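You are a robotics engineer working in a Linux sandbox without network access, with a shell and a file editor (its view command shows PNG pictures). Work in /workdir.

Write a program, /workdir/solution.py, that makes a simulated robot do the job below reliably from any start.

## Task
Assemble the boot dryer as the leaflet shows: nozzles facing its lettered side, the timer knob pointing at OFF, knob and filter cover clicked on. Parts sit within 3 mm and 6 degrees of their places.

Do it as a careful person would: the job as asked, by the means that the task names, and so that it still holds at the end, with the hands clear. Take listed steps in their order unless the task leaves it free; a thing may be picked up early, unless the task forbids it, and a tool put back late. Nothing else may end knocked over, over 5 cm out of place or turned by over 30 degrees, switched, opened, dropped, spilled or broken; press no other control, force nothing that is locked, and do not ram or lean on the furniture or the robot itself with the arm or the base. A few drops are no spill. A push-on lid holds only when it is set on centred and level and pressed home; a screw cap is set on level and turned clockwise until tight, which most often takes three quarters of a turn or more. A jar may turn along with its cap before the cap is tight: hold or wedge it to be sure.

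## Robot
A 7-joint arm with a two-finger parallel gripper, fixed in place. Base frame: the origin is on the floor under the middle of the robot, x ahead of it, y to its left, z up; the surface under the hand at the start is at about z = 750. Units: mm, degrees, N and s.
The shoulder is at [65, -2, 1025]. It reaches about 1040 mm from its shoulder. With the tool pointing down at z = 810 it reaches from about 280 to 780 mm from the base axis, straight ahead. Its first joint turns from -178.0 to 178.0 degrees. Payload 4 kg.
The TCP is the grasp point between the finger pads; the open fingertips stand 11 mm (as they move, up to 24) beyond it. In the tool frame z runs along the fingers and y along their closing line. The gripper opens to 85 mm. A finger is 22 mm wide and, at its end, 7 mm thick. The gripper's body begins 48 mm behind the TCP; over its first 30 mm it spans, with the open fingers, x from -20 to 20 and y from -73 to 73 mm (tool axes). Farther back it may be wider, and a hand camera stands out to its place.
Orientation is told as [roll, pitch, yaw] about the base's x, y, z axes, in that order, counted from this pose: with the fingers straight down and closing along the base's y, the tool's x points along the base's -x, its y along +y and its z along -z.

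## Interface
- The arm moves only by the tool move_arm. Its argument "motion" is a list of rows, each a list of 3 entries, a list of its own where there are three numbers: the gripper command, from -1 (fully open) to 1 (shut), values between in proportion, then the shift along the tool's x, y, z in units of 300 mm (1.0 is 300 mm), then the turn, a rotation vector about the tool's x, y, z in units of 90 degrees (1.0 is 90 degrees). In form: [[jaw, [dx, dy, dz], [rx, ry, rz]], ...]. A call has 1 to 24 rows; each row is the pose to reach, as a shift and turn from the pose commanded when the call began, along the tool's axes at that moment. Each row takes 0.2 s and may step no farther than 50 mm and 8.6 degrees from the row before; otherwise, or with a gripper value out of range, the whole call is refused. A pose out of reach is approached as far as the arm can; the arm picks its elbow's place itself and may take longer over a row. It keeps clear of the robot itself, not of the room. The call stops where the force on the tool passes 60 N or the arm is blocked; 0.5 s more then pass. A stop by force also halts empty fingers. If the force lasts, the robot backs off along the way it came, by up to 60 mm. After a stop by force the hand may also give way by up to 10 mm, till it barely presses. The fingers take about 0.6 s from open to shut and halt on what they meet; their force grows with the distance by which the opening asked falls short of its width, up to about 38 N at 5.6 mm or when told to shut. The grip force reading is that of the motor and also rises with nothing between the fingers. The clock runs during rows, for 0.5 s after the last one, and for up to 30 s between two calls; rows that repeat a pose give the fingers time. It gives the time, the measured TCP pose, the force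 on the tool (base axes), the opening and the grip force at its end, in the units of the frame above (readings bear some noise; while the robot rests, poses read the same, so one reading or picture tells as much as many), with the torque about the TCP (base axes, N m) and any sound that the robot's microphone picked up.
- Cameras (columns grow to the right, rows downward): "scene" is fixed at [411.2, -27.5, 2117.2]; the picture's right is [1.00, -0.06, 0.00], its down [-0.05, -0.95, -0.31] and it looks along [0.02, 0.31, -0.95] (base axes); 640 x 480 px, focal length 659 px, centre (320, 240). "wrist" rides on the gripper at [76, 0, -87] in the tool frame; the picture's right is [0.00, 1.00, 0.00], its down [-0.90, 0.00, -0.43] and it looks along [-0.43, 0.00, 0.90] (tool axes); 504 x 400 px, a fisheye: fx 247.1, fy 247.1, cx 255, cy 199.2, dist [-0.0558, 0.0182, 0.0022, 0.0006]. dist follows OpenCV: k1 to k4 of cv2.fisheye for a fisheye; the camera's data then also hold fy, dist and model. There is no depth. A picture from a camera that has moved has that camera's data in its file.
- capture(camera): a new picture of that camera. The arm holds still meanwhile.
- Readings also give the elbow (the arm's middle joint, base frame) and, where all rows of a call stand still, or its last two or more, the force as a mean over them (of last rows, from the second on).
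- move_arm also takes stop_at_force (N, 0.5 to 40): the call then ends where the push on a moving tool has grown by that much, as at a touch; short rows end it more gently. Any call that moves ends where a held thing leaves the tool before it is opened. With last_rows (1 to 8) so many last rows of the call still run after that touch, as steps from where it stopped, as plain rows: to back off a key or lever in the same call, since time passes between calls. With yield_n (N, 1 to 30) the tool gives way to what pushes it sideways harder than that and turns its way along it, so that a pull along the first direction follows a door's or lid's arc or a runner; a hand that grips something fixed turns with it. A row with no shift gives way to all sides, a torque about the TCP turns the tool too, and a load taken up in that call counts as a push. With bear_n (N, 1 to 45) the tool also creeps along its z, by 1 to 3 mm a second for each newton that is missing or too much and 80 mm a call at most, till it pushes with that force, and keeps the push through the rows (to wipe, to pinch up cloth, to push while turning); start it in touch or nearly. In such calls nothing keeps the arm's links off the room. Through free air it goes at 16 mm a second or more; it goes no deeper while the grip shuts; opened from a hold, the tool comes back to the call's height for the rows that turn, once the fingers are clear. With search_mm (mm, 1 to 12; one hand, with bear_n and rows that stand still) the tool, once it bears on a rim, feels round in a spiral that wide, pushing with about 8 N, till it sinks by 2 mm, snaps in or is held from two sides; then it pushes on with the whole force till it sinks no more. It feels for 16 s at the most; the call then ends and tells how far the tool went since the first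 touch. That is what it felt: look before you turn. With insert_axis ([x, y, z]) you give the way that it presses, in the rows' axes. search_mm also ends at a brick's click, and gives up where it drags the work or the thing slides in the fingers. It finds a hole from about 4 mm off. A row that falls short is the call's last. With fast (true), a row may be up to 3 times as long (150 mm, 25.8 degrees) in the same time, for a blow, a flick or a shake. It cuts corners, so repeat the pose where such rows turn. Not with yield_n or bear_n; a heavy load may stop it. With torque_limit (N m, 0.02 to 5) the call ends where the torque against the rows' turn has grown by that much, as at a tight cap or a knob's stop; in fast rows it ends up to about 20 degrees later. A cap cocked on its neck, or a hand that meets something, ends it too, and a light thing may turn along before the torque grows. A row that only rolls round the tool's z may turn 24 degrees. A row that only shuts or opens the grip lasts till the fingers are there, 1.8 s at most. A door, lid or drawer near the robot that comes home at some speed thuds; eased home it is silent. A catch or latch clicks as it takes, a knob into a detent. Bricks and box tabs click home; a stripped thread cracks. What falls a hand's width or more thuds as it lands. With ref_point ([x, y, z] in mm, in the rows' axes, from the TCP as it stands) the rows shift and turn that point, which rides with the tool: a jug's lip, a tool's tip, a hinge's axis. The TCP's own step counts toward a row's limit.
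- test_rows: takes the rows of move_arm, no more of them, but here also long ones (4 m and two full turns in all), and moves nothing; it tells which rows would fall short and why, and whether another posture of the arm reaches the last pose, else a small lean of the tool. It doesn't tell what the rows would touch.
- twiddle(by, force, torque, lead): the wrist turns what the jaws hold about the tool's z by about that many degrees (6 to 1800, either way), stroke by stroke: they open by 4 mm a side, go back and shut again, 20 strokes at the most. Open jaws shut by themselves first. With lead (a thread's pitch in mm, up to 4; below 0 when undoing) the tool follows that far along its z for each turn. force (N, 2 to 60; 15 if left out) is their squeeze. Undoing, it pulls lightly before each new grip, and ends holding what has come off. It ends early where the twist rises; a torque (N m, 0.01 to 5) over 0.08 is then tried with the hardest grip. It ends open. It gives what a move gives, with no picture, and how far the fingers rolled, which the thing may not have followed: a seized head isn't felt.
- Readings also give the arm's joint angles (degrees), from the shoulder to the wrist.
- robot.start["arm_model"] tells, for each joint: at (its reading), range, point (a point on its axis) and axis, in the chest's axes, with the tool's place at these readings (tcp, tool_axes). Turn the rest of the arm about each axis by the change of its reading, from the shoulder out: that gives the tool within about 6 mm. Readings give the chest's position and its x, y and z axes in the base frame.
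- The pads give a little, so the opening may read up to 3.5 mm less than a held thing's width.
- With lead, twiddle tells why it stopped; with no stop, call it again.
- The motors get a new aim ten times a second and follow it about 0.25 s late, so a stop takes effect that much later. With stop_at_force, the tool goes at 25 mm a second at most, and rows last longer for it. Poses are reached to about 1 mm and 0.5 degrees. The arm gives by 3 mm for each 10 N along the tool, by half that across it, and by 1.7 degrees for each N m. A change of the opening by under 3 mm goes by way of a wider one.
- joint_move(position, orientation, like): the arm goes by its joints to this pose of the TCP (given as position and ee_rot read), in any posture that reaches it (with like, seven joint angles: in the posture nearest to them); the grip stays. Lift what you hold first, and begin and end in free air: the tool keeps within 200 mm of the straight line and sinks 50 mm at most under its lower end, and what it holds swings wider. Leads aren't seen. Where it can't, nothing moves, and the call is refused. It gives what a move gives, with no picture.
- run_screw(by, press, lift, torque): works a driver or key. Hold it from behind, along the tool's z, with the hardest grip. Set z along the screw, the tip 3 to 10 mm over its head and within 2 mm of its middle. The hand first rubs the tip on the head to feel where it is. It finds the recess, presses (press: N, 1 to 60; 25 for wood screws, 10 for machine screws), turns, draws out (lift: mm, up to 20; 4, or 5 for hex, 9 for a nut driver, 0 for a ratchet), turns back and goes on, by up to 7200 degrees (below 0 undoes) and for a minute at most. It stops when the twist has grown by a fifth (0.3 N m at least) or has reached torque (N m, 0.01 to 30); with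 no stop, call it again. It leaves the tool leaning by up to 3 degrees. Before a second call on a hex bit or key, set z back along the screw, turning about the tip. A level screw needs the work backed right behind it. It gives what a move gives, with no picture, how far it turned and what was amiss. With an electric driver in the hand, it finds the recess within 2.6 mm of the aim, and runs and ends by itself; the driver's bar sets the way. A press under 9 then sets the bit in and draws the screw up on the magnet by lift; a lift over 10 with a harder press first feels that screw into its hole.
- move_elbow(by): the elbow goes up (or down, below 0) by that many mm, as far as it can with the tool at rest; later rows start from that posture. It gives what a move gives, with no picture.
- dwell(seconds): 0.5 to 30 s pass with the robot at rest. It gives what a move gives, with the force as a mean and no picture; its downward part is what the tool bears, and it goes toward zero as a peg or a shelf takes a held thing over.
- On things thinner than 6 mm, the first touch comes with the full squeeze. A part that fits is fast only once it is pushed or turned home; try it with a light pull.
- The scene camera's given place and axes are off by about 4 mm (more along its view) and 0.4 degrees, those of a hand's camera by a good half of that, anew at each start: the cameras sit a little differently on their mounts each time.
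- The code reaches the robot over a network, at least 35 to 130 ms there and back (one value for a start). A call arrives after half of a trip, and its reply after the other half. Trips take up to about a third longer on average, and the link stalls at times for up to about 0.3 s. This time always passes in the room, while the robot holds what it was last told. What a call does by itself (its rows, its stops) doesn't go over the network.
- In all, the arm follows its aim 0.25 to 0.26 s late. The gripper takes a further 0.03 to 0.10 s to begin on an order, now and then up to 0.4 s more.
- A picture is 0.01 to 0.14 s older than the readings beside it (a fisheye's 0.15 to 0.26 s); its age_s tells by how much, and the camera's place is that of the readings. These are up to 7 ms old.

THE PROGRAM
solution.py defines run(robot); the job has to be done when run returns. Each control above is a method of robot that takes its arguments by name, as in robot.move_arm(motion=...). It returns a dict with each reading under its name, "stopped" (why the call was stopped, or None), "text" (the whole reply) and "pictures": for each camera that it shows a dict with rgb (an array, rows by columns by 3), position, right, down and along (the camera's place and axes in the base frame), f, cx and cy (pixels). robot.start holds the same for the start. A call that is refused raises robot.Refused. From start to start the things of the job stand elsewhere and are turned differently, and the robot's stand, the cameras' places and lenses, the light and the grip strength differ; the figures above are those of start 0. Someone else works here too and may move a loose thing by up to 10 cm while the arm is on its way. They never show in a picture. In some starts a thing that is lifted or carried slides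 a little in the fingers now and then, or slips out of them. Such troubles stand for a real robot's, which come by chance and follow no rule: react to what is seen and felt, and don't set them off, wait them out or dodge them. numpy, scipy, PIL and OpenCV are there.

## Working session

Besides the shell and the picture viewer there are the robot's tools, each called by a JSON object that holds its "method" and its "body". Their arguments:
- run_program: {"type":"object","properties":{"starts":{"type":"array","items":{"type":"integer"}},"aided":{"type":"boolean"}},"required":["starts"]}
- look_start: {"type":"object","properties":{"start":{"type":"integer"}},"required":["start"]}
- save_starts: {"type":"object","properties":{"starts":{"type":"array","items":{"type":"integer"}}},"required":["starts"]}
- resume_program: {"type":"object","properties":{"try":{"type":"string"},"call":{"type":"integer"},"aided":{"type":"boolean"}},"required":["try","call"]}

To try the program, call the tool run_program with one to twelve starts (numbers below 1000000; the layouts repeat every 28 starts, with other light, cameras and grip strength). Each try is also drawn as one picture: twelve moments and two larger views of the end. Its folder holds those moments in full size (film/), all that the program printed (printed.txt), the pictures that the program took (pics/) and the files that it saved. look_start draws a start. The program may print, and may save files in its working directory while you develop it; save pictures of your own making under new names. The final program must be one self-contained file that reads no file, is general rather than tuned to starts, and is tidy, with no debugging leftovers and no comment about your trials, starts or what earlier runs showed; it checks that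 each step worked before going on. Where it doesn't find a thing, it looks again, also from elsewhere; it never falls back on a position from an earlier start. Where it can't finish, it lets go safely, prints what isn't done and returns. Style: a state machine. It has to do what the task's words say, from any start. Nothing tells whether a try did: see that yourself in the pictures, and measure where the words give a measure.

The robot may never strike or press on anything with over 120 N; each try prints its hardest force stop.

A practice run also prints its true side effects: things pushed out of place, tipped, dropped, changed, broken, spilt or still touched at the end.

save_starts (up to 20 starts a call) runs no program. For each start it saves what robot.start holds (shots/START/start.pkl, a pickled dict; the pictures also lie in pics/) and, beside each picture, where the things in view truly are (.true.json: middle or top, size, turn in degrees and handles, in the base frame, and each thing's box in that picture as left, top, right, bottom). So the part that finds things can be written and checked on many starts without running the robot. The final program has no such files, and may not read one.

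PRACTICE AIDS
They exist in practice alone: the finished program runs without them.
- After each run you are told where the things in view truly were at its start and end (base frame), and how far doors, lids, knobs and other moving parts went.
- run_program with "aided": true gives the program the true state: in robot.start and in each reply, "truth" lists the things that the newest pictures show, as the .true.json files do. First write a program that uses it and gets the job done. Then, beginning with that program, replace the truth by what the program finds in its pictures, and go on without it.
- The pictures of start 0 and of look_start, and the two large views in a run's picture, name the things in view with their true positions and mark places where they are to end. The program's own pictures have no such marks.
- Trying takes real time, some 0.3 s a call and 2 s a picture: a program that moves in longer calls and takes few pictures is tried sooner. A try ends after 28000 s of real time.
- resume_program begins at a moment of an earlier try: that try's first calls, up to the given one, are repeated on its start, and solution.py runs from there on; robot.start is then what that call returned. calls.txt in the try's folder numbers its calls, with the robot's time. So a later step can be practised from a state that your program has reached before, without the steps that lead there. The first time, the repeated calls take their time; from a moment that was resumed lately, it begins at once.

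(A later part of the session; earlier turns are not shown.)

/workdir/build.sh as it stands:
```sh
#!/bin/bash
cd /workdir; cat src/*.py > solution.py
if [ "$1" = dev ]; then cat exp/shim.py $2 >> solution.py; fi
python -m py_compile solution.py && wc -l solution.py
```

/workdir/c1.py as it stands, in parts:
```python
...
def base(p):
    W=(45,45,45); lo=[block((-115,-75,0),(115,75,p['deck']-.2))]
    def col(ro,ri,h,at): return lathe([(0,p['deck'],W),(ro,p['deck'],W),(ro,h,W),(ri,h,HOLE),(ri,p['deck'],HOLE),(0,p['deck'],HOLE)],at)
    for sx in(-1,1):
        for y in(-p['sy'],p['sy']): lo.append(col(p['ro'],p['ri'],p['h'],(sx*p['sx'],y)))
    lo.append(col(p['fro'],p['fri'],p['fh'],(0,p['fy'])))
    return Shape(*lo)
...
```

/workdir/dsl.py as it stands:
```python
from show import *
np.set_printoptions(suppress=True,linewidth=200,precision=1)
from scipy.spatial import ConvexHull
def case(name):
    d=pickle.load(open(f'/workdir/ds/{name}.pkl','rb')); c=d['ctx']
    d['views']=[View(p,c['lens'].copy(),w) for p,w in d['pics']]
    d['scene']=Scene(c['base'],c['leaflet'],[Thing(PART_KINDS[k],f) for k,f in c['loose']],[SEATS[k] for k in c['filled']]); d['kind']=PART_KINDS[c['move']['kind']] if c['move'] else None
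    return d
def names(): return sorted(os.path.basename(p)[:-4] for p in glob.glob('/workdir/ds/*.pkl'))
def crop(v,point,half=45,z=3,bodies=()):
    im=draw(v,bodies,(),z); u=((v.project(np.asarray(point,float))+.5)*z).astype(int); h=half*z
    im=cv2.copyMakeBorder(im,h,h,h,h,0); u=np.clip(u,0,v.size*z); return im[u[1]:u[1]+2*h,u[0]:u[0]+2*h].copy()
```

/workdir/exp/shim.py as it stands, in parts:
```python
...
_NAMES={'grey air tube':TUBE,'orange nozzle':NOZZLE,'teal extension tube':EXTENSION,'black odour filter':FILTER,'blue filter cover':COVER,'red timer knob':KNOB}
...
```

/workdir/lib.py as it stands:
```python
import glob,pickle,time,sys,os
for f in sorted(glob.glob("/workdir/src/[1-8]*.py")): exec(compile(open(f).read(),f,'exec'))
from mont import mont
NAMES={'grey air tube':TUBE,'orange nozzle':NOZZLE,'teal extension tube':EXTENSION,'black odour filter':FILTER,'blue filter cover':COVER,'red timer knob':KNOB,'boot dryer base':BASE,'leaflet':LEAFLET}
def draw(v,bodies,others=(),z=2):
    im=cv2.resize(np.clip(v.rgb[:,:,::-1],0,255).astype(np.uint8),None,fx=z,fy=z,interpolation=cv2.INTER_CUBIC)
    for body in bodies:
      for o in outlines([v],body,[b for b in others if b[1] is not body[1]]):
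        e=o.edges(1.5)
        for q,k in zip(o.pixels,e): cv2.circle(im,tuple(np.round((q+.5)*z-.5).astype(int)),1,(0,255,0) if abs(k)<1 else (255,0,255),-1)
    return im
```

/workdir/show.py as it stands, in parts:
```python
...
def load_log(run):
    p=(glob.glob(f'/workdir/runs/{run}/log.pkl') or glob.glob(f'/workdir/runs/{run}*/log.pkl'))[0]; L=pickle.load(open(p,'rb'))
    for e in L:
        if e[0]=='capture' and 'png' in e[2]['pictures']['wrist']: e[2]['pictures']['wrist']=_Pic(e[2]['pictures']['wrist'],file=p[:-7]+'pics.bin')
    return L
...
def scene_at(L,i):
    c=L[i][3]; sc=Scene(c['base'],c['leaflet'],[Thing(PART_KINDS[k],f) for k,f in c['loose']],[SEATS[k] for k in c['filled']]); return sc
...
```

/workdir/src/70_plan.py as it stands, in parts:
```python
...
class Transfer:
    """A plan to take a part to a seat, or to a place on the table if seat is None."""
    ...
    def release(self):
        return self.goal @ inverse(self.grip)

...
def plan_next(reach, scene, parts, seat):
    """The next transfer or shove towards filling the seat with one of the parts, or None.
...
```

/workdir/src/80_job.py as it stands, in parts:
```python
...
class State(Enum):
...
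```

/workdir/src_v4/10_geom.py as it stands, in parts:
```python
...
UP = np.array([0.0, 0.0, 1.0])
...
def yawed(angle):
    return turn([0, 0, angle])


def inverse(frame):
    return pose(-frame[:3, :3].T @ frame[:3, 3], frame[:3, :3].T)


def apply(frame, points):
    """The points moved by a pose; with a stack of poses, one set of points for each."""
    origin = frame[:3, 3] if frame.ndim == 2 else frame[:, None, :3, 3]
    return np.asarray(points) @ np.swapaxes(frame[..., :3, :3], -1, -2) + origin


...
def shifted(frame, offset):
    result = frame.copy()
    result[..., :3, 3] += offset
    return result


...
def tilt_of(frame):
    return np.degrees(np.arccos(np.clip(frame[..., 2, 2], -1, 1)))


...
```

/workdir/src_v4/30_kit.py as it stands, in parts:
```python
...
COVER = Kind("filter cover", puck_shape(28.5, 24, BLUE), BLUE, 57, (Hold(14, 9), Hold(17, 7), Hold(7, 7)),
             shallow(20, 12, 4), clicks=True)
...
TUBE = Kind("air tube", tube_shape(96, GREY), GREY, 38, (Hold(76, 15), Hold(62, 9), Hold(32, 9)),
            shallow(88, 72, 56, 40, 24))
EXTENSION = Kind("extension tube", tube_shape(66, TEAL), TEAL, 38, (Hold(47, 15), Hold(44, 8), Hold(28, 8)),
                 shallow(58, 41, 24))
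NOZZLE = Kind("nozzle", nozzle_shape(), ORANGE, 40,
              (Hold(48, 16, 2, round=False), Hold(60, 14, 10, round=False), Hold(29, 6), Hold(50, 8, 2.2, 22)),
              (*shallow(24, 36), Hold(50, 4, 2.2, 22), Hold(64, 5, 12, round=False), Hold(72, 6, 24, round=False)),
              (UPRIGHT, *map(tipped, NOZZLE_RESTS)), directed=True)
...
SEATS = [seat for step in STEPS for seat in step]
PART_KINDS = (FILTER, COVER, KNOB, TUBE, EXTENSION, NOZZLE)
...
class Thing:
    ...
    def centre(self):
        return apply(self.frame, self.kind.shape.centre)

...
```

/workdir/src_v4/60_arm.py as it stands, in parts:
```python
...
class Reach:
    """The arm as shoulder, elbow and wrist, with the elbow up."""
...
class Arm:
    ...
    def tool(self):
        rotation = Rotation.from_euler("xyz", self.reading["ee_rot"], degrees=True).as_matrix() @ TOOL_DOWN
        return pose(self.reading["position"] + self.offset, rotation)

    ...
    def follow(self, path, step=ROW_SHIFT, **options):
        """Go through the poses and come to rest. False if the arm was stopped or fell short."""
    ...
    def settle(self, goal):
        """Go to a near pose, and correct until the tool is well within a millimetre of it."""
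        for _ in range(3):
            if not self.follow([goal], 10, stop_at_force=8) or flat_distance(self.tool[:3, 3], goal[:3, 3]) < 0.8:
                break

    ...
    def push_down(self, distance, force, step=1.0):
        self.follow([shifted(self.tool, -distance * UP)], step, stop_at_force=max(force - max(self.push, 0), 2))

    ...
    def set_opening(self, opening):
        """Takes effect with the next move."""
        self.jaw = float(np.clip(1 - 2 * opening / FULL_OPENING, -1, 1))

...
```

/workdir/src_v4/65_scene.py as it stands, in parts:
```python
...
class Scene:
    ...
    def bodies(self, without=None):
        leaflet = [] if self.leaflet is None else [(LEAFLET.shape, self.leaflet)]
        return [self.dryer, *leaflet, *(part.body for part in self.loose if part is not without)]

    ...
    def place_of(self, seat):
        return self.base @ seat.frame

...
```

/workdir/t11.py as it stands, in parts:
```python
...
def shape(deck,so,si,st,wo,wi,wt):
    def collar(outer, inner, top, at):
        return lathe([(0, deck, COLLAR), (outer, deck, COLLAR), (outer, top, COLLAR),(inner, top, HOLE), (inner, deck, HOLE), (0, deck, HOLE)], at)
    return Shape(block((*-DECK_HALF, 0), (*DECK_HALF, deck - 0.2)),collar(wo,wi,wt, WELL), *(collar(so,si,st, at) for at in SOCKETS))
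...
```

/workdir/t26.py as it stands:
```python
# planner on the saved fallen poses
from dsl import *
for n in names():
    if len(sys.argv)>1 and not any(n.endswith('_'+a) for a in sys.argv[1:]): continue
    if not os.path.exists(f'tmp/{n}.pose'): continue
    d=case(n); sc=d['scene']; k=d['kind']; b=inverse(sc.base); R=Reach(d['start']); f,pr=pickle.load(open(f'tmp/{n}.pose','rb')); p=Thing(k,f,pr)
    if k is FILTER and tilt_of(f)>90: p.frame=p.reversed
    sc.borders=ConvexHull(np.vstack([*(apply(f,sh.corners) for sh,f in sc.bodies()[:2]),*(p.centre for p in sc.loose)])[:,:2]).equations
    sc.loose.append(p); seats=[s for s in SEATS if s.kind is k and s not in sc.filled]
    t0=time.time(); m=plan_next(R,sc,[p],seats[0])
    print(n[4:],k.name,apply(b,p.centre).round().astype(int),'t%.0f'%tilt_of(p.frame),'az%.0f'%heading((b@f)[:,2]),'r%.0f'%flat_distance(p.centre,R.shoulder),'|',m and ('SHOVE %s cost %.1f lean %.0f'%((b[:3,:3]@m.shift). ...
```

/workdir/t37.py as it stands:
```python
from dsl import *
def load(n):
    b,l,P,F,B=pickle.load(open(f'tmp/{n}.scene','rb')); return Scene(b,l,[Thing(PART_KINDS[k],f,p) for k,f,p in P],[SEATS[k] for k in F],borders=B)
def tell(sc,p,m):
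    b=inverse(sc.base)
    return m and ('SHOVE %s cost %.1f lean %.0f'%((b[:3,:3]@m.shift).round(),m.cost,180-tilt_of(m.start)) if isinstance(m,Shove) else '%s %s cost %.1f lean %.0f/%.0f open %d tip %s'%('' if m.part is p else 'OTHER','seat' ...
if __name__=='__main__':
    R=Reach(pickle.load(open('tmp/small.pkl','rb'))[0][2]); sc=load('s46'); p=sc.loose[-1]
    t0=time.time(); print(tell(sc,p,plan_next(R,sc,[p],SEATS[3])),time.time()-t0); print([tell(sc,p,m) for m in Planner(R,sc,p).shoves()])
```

```bash
cd /workdir && cat > t41.py <<'E'
# replan at a logged 'approach'/'shove' capture: python t41.py run idx kindindex
from show import *
from t37 import tell
run=sys.argv[1]; L=load_log(run); R=Reach(L[0][2])
first=next(i for i,e in enumerate(L) if e[0]=='capture' and len(e[3]['loose'])==13); s0=scene_at(L,first)
borders=ConvexHull(np.vstack([*(apply(f,sh.corners) for sh,f in s0.bodies()[:2]),*(p.centre for p in s0.loose)])[:,:2]).equations
for i in map(int,sys.argv[2:]):
    while L[i][0]!='capture' or L[i][3]['state'] not in('approach','shove'): i+=1
    sc=scene_at(L,i); sc.borders=borders; p=[q for q in sc.loose if not q.upright][0]
    seat=[s for s in SEATS if s.kind is p.kind and s not in sc.filled][0]
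    t0=time.time(); print(i,p.kind.name,apply(inverse(sc.base),p.centre).round(),'t%.0f'%tilt_of(p.frame),tell(sc,p,plan_next(R,sc,[p],seat)),'%.0fs'%(time.time()-t0),flush=True)
E
export OMP_NUM_THREADS=1; (timeout 560 python t41.py 024_start39 96 151 258 293 361 459 527 658 757 > o1 2>&1; timeout 100 python t41.py 024_start31 227 >> o1 2>&1 ) & timeout 570 python t26.py > o2 2>&1; wait; cat o1; cut -c1-130 o2
```

```text
97 filter cover [   6. -153.   13.] t179  table t90 cost 28.5 lean 39/52 open 81 tip [ 4. -7. 23.] 28s
152 filter cover [   8. -153.   12.] t180  table t90 cost 30.5 lean 40/50 open 81 tip [-3. -6. 15.] 47s
259 timer knob [  16. -116.    9.] t180  table t90 cost 32.8 lean 50/40 open 56 tip [ 4. -0.  6.] 59s
294 timer knob [  -7. -116.   12.] t178  table t90 cost 32.8 lean 48/40 open 56 tip [2. 4. 6.] 61s
362 timer knob [  28. -104.   12.] t179  table t180 cost 37.0 lean 11/10 open 56 tip [-1. -0.  8.] 59s
460 timer knob [ 143. -114.   12.] t179  table t180 cost 36.5 lean 1/0 open 56 tip [0. 0. 8.] 78s
528 timer knob [108. -97.  12.] t178  table t180 cost 36.9 lean 11/10 open 56 tip [0. 1. 8.] 63s
659 timer knob [157. -81.  12.] t179  table t90 cost 33.0 lean 41/50 open 56 tip [ 3. -1.  7.] 66s
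758 timer knob [151. -85.  12.] t179  table t90 cost 32.8 lean 39/50 open 56 tip [ 3. -0.  7.] 64s
228 extension tube [-187.   44.   19.] t90 OTHER table t0 cost 37.0 lean 0/0 open 64 tip [  0. -10.  46.] 52s
1_082 filter cover [  94 -118   12] t0 az38 r552 |  seat cost 1.5 lean 0/0 1s
5_048 odour filter [  10 -144   17] t0 az-115 r473 |  seat cost 3.2 lean 0/0 1s
9_047 odour filter [137  29  19] t87 az-8 r474 |  seat cost 9.6 lean 38/50 13s
11_051 odour filter [-23 -28  69] t0 az174 r516 |  seat cost 3.0 lean 0/0 1s
11_090 odour filter [-23 -28  69] t0 az180 r516 |  seat cost 2.9 lean 0/0 1s
11_125 timer knob [-114 -143    9] t0 az-104 r439 |  table t0 cost 5.7 lean 0/0 2s
11_283 air tube [35 44 92] t96 az1 r579 |  table t0 cost 12.4 lean 47/50 8s
12_104 air tube [ -88 -170   19] t90 az-90 r529 |  table t0 cost 12.3 lean 30/60 2s
12_204 air tube [-141   45   19] t90 az89 r743 | OTHER table t0 cost 75.0 lean 10/10 17s
12_307 extension tube [-50  -6  83] t0 az-69 r659 |  table t0 cost 6.2 lean 10/10 2s
13_046 odour filter [-148 -145   17] t0 az101 r496 |  seat cost 3.4 lean 0/0 0s
13_215 timer knob [  2 -70  61] t0 az-57 r510 |  seat cost 0.8 lean 0/0 1s
13_267 air tube [-206   52   19] t90 az171 r696 |  table t90 cost 13.2 lean 0/0 9s
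13_319 air tube [53  3 82] t105 az-126 r573 |  table t90 cost 16.6 lean 30/0 9s
13_356 air tube [53  3 82] t105 az-126 r573 |  table t90 cost 16.9 lean 32/20 9s
14_067 filter cover [12  2 81] t44 az-71 r686 |  table t0 cost 9.1 lean 34/10 10s
14_107 timer knob [ -37 -147   16] t90 az60 r546 |  table t90 cost 21.8 lean 18/10 18s
14_355 air tube [ -31 -138   19] t90 az-90 r554 |  table t90 cost 11.6 lean 0/0 4s
14_400 air tube [162  57  19] t90 az84 r743 |  table t90 cost 15.7 lean 18/10 3s
14_438 air tube [ 35 118  19] t90 az2 r801 | None 23s
14_480 air tube [161  57  19] t90 az84 r743 |  table t90 cost 19.6 lean 25/20 10s
14_518 extension tube [-181   66   19] t90 az-104 r792 |  table t90 cost 24.8 lean 20/20 11s
14_586 extension tube [-86  38  95] t22 az-142 r739 |  table t0 cost 9.5 lean 22/0 4s
14_628 extension tube [-85  39  95] t22 az-142 r739 |  table t0 cost 10.0 lean 32/10 4s
17_067 filter cover [ 24 -12  74] t23 az-72 r663 |  table t0 cost 7.6 lean 23/0 8s
17_284 air tube [-153   14   19] t90 az94 r762 |  table t90 cost 26.7 lean 25/20 7s
17_384 air tube [-155   17   19] t90 az93 r763 |  table t90 cost 26.6 lean 33/30 10s
17_531 nozzle [256 -19  20] t90 az-164 r610 | None 0s
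17_567 nozzle [289   7  20] t90 az174 r636 | None 0s
1_086 timer knob [-11 -63  68] t90 az-106 r520 |  table t0 cost 14.9 lean 42/50 13s
1_109 air tube [ 80  42 101] t0 az79 r659 |  table t0 cost 5.5 lean 0/0 1s
1_147 air tube [ 80  42 101] t0 az106 r659 |  table t0 cost 5.5 lean 0/0 1s
21_120 air tube [ -38 -152   19] t90 az-159 r500 |  table t90 cost 12.0 lean 10/10 6s
21_182 air tube [ -39 -152   19] t90 az-159 r499 |  table t90 cost 12.0 lean 10/10 5s
21_222 extension tube [-79  43 166] t1 az-63 r583 |  table t0 cost 5.4 lean 1/0 2s
3_047 odour filter [-25 -67  72] t90 az155 r512 |  seat cost 11.6 lean 20/70 13s
3_115 filter cover [  7 -40  80] t137 az-125 r522 |  table t90 cost 20.5 lean 37/18 38s
3_156 timer knob [-156 -103   11] t1 az-40 r558 |  table t0 cost 5.9 lean 1/0 2s
3_292 air tube [ 65 201  19] t90 az-145 r736 |  table t90 cost 14.0 lean 15/0 4s
3_329 air tube [-48  68 100] t0 az46 r644 |  table t0 cost 5.7 lean 0/0 1s
3_383 air tube [-1 35 99] t0 az-45 r595 |  table t0 cost 5.7 lean 0/0 1s
3_435 extension tube [-55 142  33] t0 az149 r714 |  table t0 cost 5.9 lean 10/10 1s
4_050 odour filter [-27  -2  72] t90 az161 r617 |  seat cost 11.3 lean 40/50 12s
4_090 timer knob [ -33 -107   11] t178 az-95 r514 |  table t90 cost 35.8 lean 38/50 39s
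4_201 air tube [ 80 -43 101] t0 az-132 r571 |  table t0 cost 5.5 lean 0/0 1s
4_259 extension tube [ 80  44 166] t0 az-76 r658 |  table t0 cost 5.7 lean 0/0 2s
6_048 odour filter [-191  -18   17] t0 az77 r637 |  seat cost 3.5 lean 10/10 1s
6_092 filter cover [ 3 44 83] t30 az73 r618 |  table t0 cost 8.2 lean 10/20 13s
6_132 timer knob [-10 -63  68] t87 az-118 r518 |  table t0 cost 13.6 lean 37/50 16s
6_257 air tube [-42 128  19] t90 az86 r711 |  table t90 cost 13.4 lean 10/10 4s
6_293 air tube [256 112  19] t90 az39 r677 |  table t90 cost 13.0 lean 0/0 4s
6_346 air tube [214 187  19] t90 az28 r745 |  table t90 cost 12.7 lean 15/0 6s
6_419 extension tube [150  94  19] t90 az-14 r649 |  table t0 cost 11.1 lean 40/50 11s
7_068 filter cover [ 2 34 82] t11 az-41 r713 |  table t0 cost 7.1 lean 11/0 9s
7_128 air tube [ 17 131  48] t0 az-167 r794 |  table t0 cost 6.6 lean 20/20 1s
7_151 air tube [-80  44 101] t0 az-14 r761 |  table t0 cost 7.0 lean 20/20 1s
9_046 odour filter [107 132  20] t90 az60 r386 |  table t90 cost 26.0 lean 20/20 34s
9_106 filter cover [ 7 35 82] t28 az-12 r517 |  table t0 cost 7.2 lean 10/20 16s
9_163 air tube [-81 -43 101] t0 az138 r628 |  table t0 cost 5.5 lean 0/0 1s
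9_200 air tube [  70 -124   48] t0 az10 r638 |  table t0 cost 5.3 lean 0/0 1s
29_075 odour filter [ -72 -134   17] t0 az90 r425 |  seat cost 3.2 lean 0/0 1s
29_292 nozzle [-59 192  22] t90 az-24 r719 |  table t0 cost 18.9 lean 28/62 15s
31_180 extension tube [-124   98   19] t90 az-160 r706 |  table t90 cost 19.5 lean 0/0 24s
31_212 extension tube [-161   89   19] t90 az-164 r717 |  table t90 cost 14.4 lean 10/10 8s
31_306 nozzle [-159 -184   27] t127 az-100 r504 |  seat cost 14.3 lean 57/70 9s
31_570 nozzle [146  14  18] t71 az-78 r541 | OTHER table t0 cost 46.0 lean 10/10 39s
```

```bash
cd /workdir && ls exp; sed -n '481,487p' runs/024_start31/calls.txt | cut -c1-150; cat > exp/resume.py <<'E'


# ---- practice: take up the state of an earlier try ----
def _resume(rec,job,run,i,state):
    import pickle
    L=pickle.load(open(f'/workdir/runs/{run}/log.pkl','rb')); c=L[i][3]
    def scene_of(c): return Scene(c['base'],c['leaflet'],[Thing(PART_KINDS[k],f) for k,f in c['loose']],[SEATS[k] for k in c['filled']])
    s0=scene_of(next(e[3] for e in L if e[0]=='capture' and len(e[3]['loose'])==13)); sc=job.scene=scene_of(c)
    sc.borders=ConvexHull(np.vstack([*(apply(f,sh.corners) for sh,f in s0.bodies()[:2]),*(p.centre for p in s0.loose)])[:,:2]).equations
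    job.arm.lens[:]=c['lens']; job.arm.set_opening(job.arm.opening); m=c['move']
    part=next(p for p in sc.loose if np.array_equal(p.frame,m['frame']))
    job.move=Transfer(part,m['grip'],64,m['goal'],SEATS[m['seat']],0)
    job.unfold=lambda: state
def hook(rec,job): _resume(rec,job,'024_start31',484,State.INSPECT)
E
./build.sh dev exp/resume.py
```

```text
collect.py
collect2.py
drop.py
shim.py
481 1057.0 s move_arm
482 1059.2 s move_arm
483 1061.1 s move_arm
484 1061.2 s capture
485 1067.2 s move_arm
486 1069.6 s joint_move
487 1070.8 s move_arm
2685 solution.py
```

```bash
cd /workdir && cat >> exp/resume.py <<'E'
_reach_init=Reach.__init__
def _ri(self,start):
    import pickle
    _reach_init(self,start if 'arm_model' in start else pickle.load(open('/workdir/runs/024_start31/log.pkl','rb'))[0][2])
Reach.__init__=_ri
E
./build.sh dev exp/resume.py
```

```text
2690 solution.py
```

{"method": "resume_program", "body": {"try": "024_start31", "call": 483, "aided": true}}

```text
start 31: the program ran to its end; ended at 1156 s after 28 calls; force stops 0; side effects: air tube on the floor; picture: runs/025_start31/film.png
truly, at the start (base frame, mm): boot dryer base middle [287.0, 516.0, 787.0], turned -46.0 degrees; grey air tube middle [221.0, 782.0, 798.0], turned -65.0 degrees; orange nozzle middle [43.0, 592.0, 792.0], turned -164.0 degrees; grey air tube middle [502.0, 438.0, 798.0], turned -16.0 degrees; orange nozzle middle [423.0, 382.0, 792.0], turned 175.0 degrees; grey air tube middle [202.0, 660.0, 798.0], turned 151.0 degrees; teal extension tube middle [348.0, 649.0, 783.0], turned -96.0 degrees; orange nozzle middle [141.0, 692.0, 792.0], turned -32.0 degrees; grey air tube middle [546.0, 361.0, 798.0], turned 2.0 degrees; teal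 extension tube middle [35.0, 493.0, 783.0], turned -44.0 degrees; orange nozzle middle [363.0, 199.0, 792.0], turned -12.0 degrees; black odour filter middle [111.0, 555.0, 767.0], turned -45.0 degrees; blue filter cover middle [270.0, 333.0, 762.0], turned 139.0 degrees; red timer knob middle [135.0, 469.0, 759.0], turned 16.0 degrees; black brush middle [-67.0, 788.0, 766.0], turned -68.0 degrees
truly, at the end (base frame, mm): boot dryer base middle [263.0, 505.0, 787.0], turned -54.0 degrees; grey air tube middle [-125.0, 369.0, 19.0], turned 85.0 degrees; orange nozzle middle [235.0, 531.0, 829.0], turned 28.0 degrees; grey air tube middle [334.0, 464.0, 858.0], turned -55.0 degrees; orange nozzle middle [324.0, 385.0, 792.0], turned -143.0 degrees; grey air tube middle [251.0, 596.0, 852.0], turned 80.0 degrees; teal extension tube middle [251.0, 596.0, 917.0], turned -10.0 degrees; orange nozzle middle [458.0, 572.0, 792.0], turned -121.0 degrees; grey air tube middle [181.0, 545.0, 852.0], turned 36.0 degrees; teal extension tube middle [280.0, 458.0, 821.0], turned 100.0 degrees; orange nozzle middle [363.0, 199.0, 792.0], turned -12.0 degrees; blue filter cover middle [292.0, 526.0, 828.0], turned 145.0 degrees; red timer knob middle [230.0, 482.0, 812.0], turned -54.0 degrees
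filled 11 clock 1156.4 cpu 59 MB 217
```

```bash
cd /workdir && cat runs/025_start31/details.txt | cut -c1-200; python - <<'E'
import pickle,numpy as np
L=pickle.load(open('runs/025_start31/log.pkl','rb'))
print({k:v for k,v in L[0][2].items() if k in('position','ee_rot','width','joint angles')})
for i,(n,kw,r,c) in enumerate(L[1:],1):
    if n=='capture': print(i,c['state'],'CAP',[(t['name'][:6],t['centre'],t.get('tilt')) for t in r.get('truth') or [] if t['name'] in('orange nozzle','boot dryer base')])
    else: print(i,c['state'],n,np.round(r['position']),np.round(r['ee_rot']),np.round(r['wrist_force']),r['width'],np.round(r['joint angles']),r['stopped'])
E
```

```text
! The nozzle is not in its seat.
    search -> FIND_DRYER 1s cpu #14
! The dryer was not found again.
    find_dryer -> GIVE_UP 57s cpu #27
! Not done: nozzle, nozzle.
      truly grey air tube [-179 -400 -731] 90
      truly orange nozzle [-46 -28  79] 131
      truly grey air tube [ 70  -3 108] 15
      truly teal extension tube [ 37 -46  71] 90
    give_up -> WITHDRAW 0s cpu #27
{'position': [259.4, 604.9, 1061.1], 'ee_rot': [0.1, 0.0, 44.1], 'width': 51.7, 'joint angles': [71.9, 53.1, 1.6, 19.7, -1.4, 107.2, 152.8]}
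1 inspect CAP [('boot d', [263.0, 505.0, 787.0], 0), ('orange', [235.0, 531.0, 829.0], 131), ('orange', [324.0, 385.0, 792.0], 0), ('orange', [458.0, 572.0, 792.0], 0), ('orange', [363.0, 199.0, 792.0], 0)]
2 search move_arm [ 189.  579. 1083.] [  8. -16.  -9.] [ 1.  1. -0.] 84.8 [94. 35. 17. 55.  7. 84. 91.] None
3 search move_arm [ 188.  578. 1085.] [  7. -17.  -9.] [ 0. -1.  1.] 84.8 [94. 35. 18. 54.  7. 85. 91.] None
4 search CAP [('boot d', [263.0, 505.0, 787.0], 0), ('orange', [235.0, 531.0, 829.0], 131), ('orange', [324.0, 385.0, 792.0], 0), ('orange', [458.0, 572.0, 792.0], 0), ('orange', [363.0, 199.0, 792.0], 0)]
5 search move_arm [ 211.  460. 1066.] [  -0.   36. -108.] [ 1.  0. -0.] 84.8 [ 74.   2.   3. 112.  -1.  30.   1.] None
6 search move_arm [ 211.  461. 1066.] [   0.   36. -108.] [-0.  1. -0.] 84.8 [ 74.   2.   3. 112.  -1.  30.   1.] None
7 search CAP [('boot d', [263.0, 505.0, 787.0], 0), ('orange', [235.0, 531.0, 829.0], 131), ('orange', [324.0, 385.0, 792.0], 0), ('orange', [458.0, 572.0, 792.0], 0), ('orange', [363.0, 199.0, 792.0], 0)]
8 search move_arm [ 256.  599. 1062.] [  -0.    0. -108.] [-0.  0. -0.] 84.8 [ 73.  51.   5.  24.  -4. 105.   1.] None
9 search move_arm [ 257.  599. 1039.] [  -0.    0. -108.] [ 0.  0. -1.] 84.8 [73. 49.  5. 32. -4. 99.  1.] None
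10 search CAP [('boot d', [263.0, 505.0, 787.0], 0), ('orange', [235.0, 531.0, 829.0], 131), ('orange', [324.0, 385.0, 792.0], 0), ('orange', [458.0, 572.0, 792.0], 0), ('orange', [363.0, 199.0, 792.0], 0)]
11 search move_arm [ 302.  541. 1058.] [ -7. -16. 153.] [-0. -0.  0.] 84.8 [ 64.  35.  15.  59. -26.  83. -78.] None
12 search move_arm [ 300.  542. 1035.] [ -7. -16. 153.] [ 0.  0. -0.] 84.8 [ 65.  35.  16.  62. -27.  80. -76.] None
13 search CAP [('boot d', [263.0, 505.0, 787.0], 0), ('orange', [235.0, 531.0, 829.0], 131), ('orange', [324.0, 385.0, 792.0], 0), ('orange', [458.0, 572.0, 792.0], 0), ('orange', [363.0, 199.0, 792.0], 0)]
14 find_dryer move_arm [ 218.  515. 1086.] [ 11.   1. -68.] [ 0.  0. -0.] 84.8 [74. 26. -6. 66. 12. 81. 32.] None
15 find_dryer move_arm [ 187.  504. 1073.] [  7. -16. -14.] [ 1. -0.  1.] 84.8 [ 76.  26. -16.  72.  25.  81.  72.] None
16 find_dryer move_arm [ 187.  505. 1073.] [  7. -16. -15.] [ 0. -0.  0.] 84.8 [ 76.  26. -16.  72.  25.  81.  72.] None
17 find_dryer CAP [('boot d', [263.0, 505.0, 787.0], 0), ('orange', [235.0, 531.0, 829.0], 131), ('orange', [324.0, 385.0, 792.0], 0), ('orange', [458.0, 572.0, 792.0], 0), ('orange', [363.0, 199.0, 792.0], 0)]
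18 find_dryer move_arm [ 220.  365. 1030.] [  -0.   40. -114.] [ 1. -1. -0.] 84.8 [ 63.  -8.  -2. 132.  -4.  16.   5.] None
19 find_dryer move_arm [ 221.  365. 1028.] [  -0.   40. -114.] [ 0. -0. -1.] 84.8 [ 62.  -8.  -3. 132.  -3.  16.   3.] None
20 find_dryer CAP [('boot d', [263.0, 505.0, 787.0], 0), ('orange', [235.0, 531.0, 829.0], 131), ('orange', [324.0, 385.0, 792.0], 0), ('orange', [458.0, 572.0, 792.0], 0), ('orange', [363.0, 199.0, 792.0], 0)]
21 find_dryer move_arm [ 302.  545. 1151.] [   0.    4. -114.] [ 0.  1. -0.] 84.8 [ 66.  44.  -1.  21.   1. 111.   0.] None
22 find_dryer move_arm [ 300.  547. 1152.] [   0.    4. -114.] [0. 0. 1.] 84.8 [ 66.  44.  -1.  21.   1. 111.  -0.] None
23 find_dryer CAP [('boot d', [263.0, 505.0, 787.0], 0), ('orange', [235.0, 531.0, 829.0], 131), ('orange', [324.0, 385.0, 792.0], 0), ('orange', [458.0, 572.0, 792.0], 0), ('orange', [363.0, 199.0, 792.0], 0)]
24 find_dryer move_arm [ 372.  408. 1126.] [ -8. -16. 148.] [0. 1. 0.] 84.8 [ 49.  25.  12.  63. -23.  91. -72.] None
25 find_dryer move_arm [ 373.  407. 1125.] [ -8. -16. 148.] [-0.  1. -0.] 84.8 [ 49.  24.  12.  64. -23.  90. -72.] None
26 find_dryer CAP [('boot d', [263.0, 505.0, 787.0], 0), ('orange', [235.0, 531.0, 829.0], 131), ('orange', [324.0, 385.0, 792.0], 0), ('orange', [458.0, 572.0, 792.0], 0), ('orange', [363.0, 199.0, 792.0], 0)]
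27 withdraw move_arm [ 212.  347. 1114.] [   0.   20. -114.] [-0. -0.  0.] 84.8 [ 56.  -5.  -8. 102.  -1.  63.   2.] None
28 withdraw move_arm [ 214.  347. 1115.] [  -0.   20. -114.] [0. 0. 0.] 84.8 [ 56.  -5.  -8. 102.  -1.  63.   2.] None
```

View /workdir/runs/025_start31/film.png

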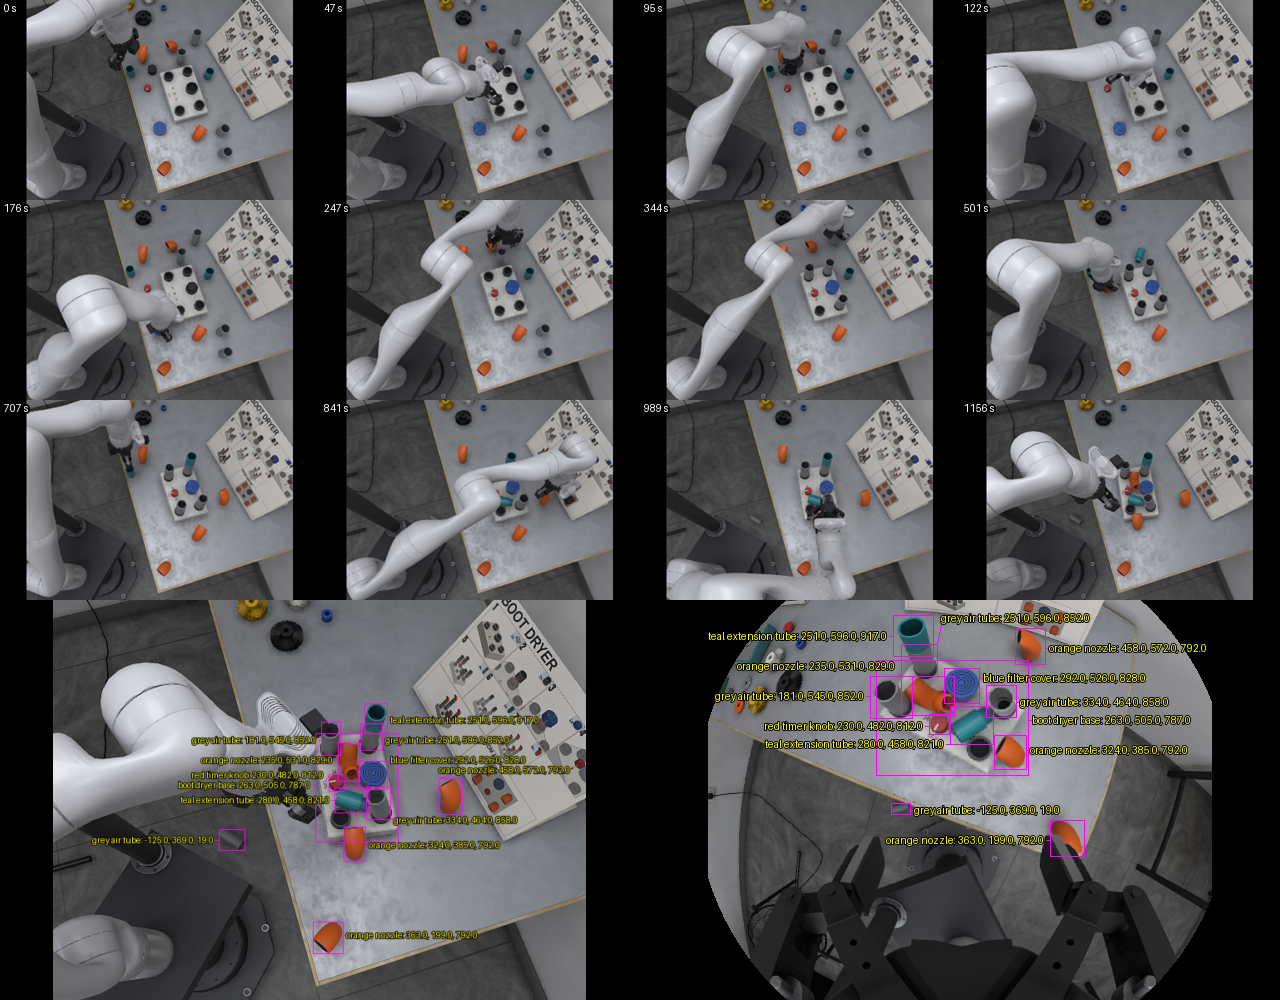

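```bash
cd /workdir && cat > exp/cock.py <<'E'


# ---- practice: let go of a part that is only half in ----
P_DROP=0.12
_drop_hook=hook
def hook(rec,job):
    _drop_hook(rec,job)
    rng=np.random.default_rng(int(abs(rec.start['position'][1]*1000+rec.start['wrist_force'][1]*10)))
    lower=job.lower
    def cock():
        m,arm=job.move,job.arm
        if not m.seat or m.part.kind not in (NOZZLE,EXTENSION,TUBE) or job.setbacks>0 or rng.random()>(0.5 if m.part.kind is NOZZLE else 0.15): return lower()
        rec.state='lower'
        arm.settle(shifted(m.release,m.seat.hover*UP)); rise=rng.uniform(6,11)
        arm.push_down(arm.tool[2,3]-m.release[2,3]-rise,5,1.5)
        arm.follow([shifted(arm.tool,-rng.uniform(4,6)*(yawed(rng.uniform(-30,30))@job.scene.base[:3,1]))],1)
        print('   FORCED HALF IN',m.part.kind.name,'%.0f'%rise,'#%d'%len(rec.log))
        return State.RELEASE
    job.lower=cock
    fault_at=job.fault_at
    def fa(views,seat):
        r=fault_at(views,seat); c=apply(job.scene.place_of(seat),(0,-9.5,41.5) if seat.kind is NOZZLE else (0,0,seat.kind.shape.centre[2]))
        T=[t for t in rec.truth or [] if _NAMES.get(t['name']) is seat.kind]
        if T:
            t=min(T,key=lambda t:np.linalg.norm(c-t['centre'])); d=np.subtract(t['centre'],c)
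            if r or abs(d[2])>2.2 and seat.kind is not COVER or t['tilt']>2: print('      CHECK',seat.kind.name,'truly',d.round(1),t['tilt'],'said',r)
        return r
    job.fault_at=fa
E
./build.sh dev "exp/drop.py exp/cock.py"
```

```text
2724 solution.py
```

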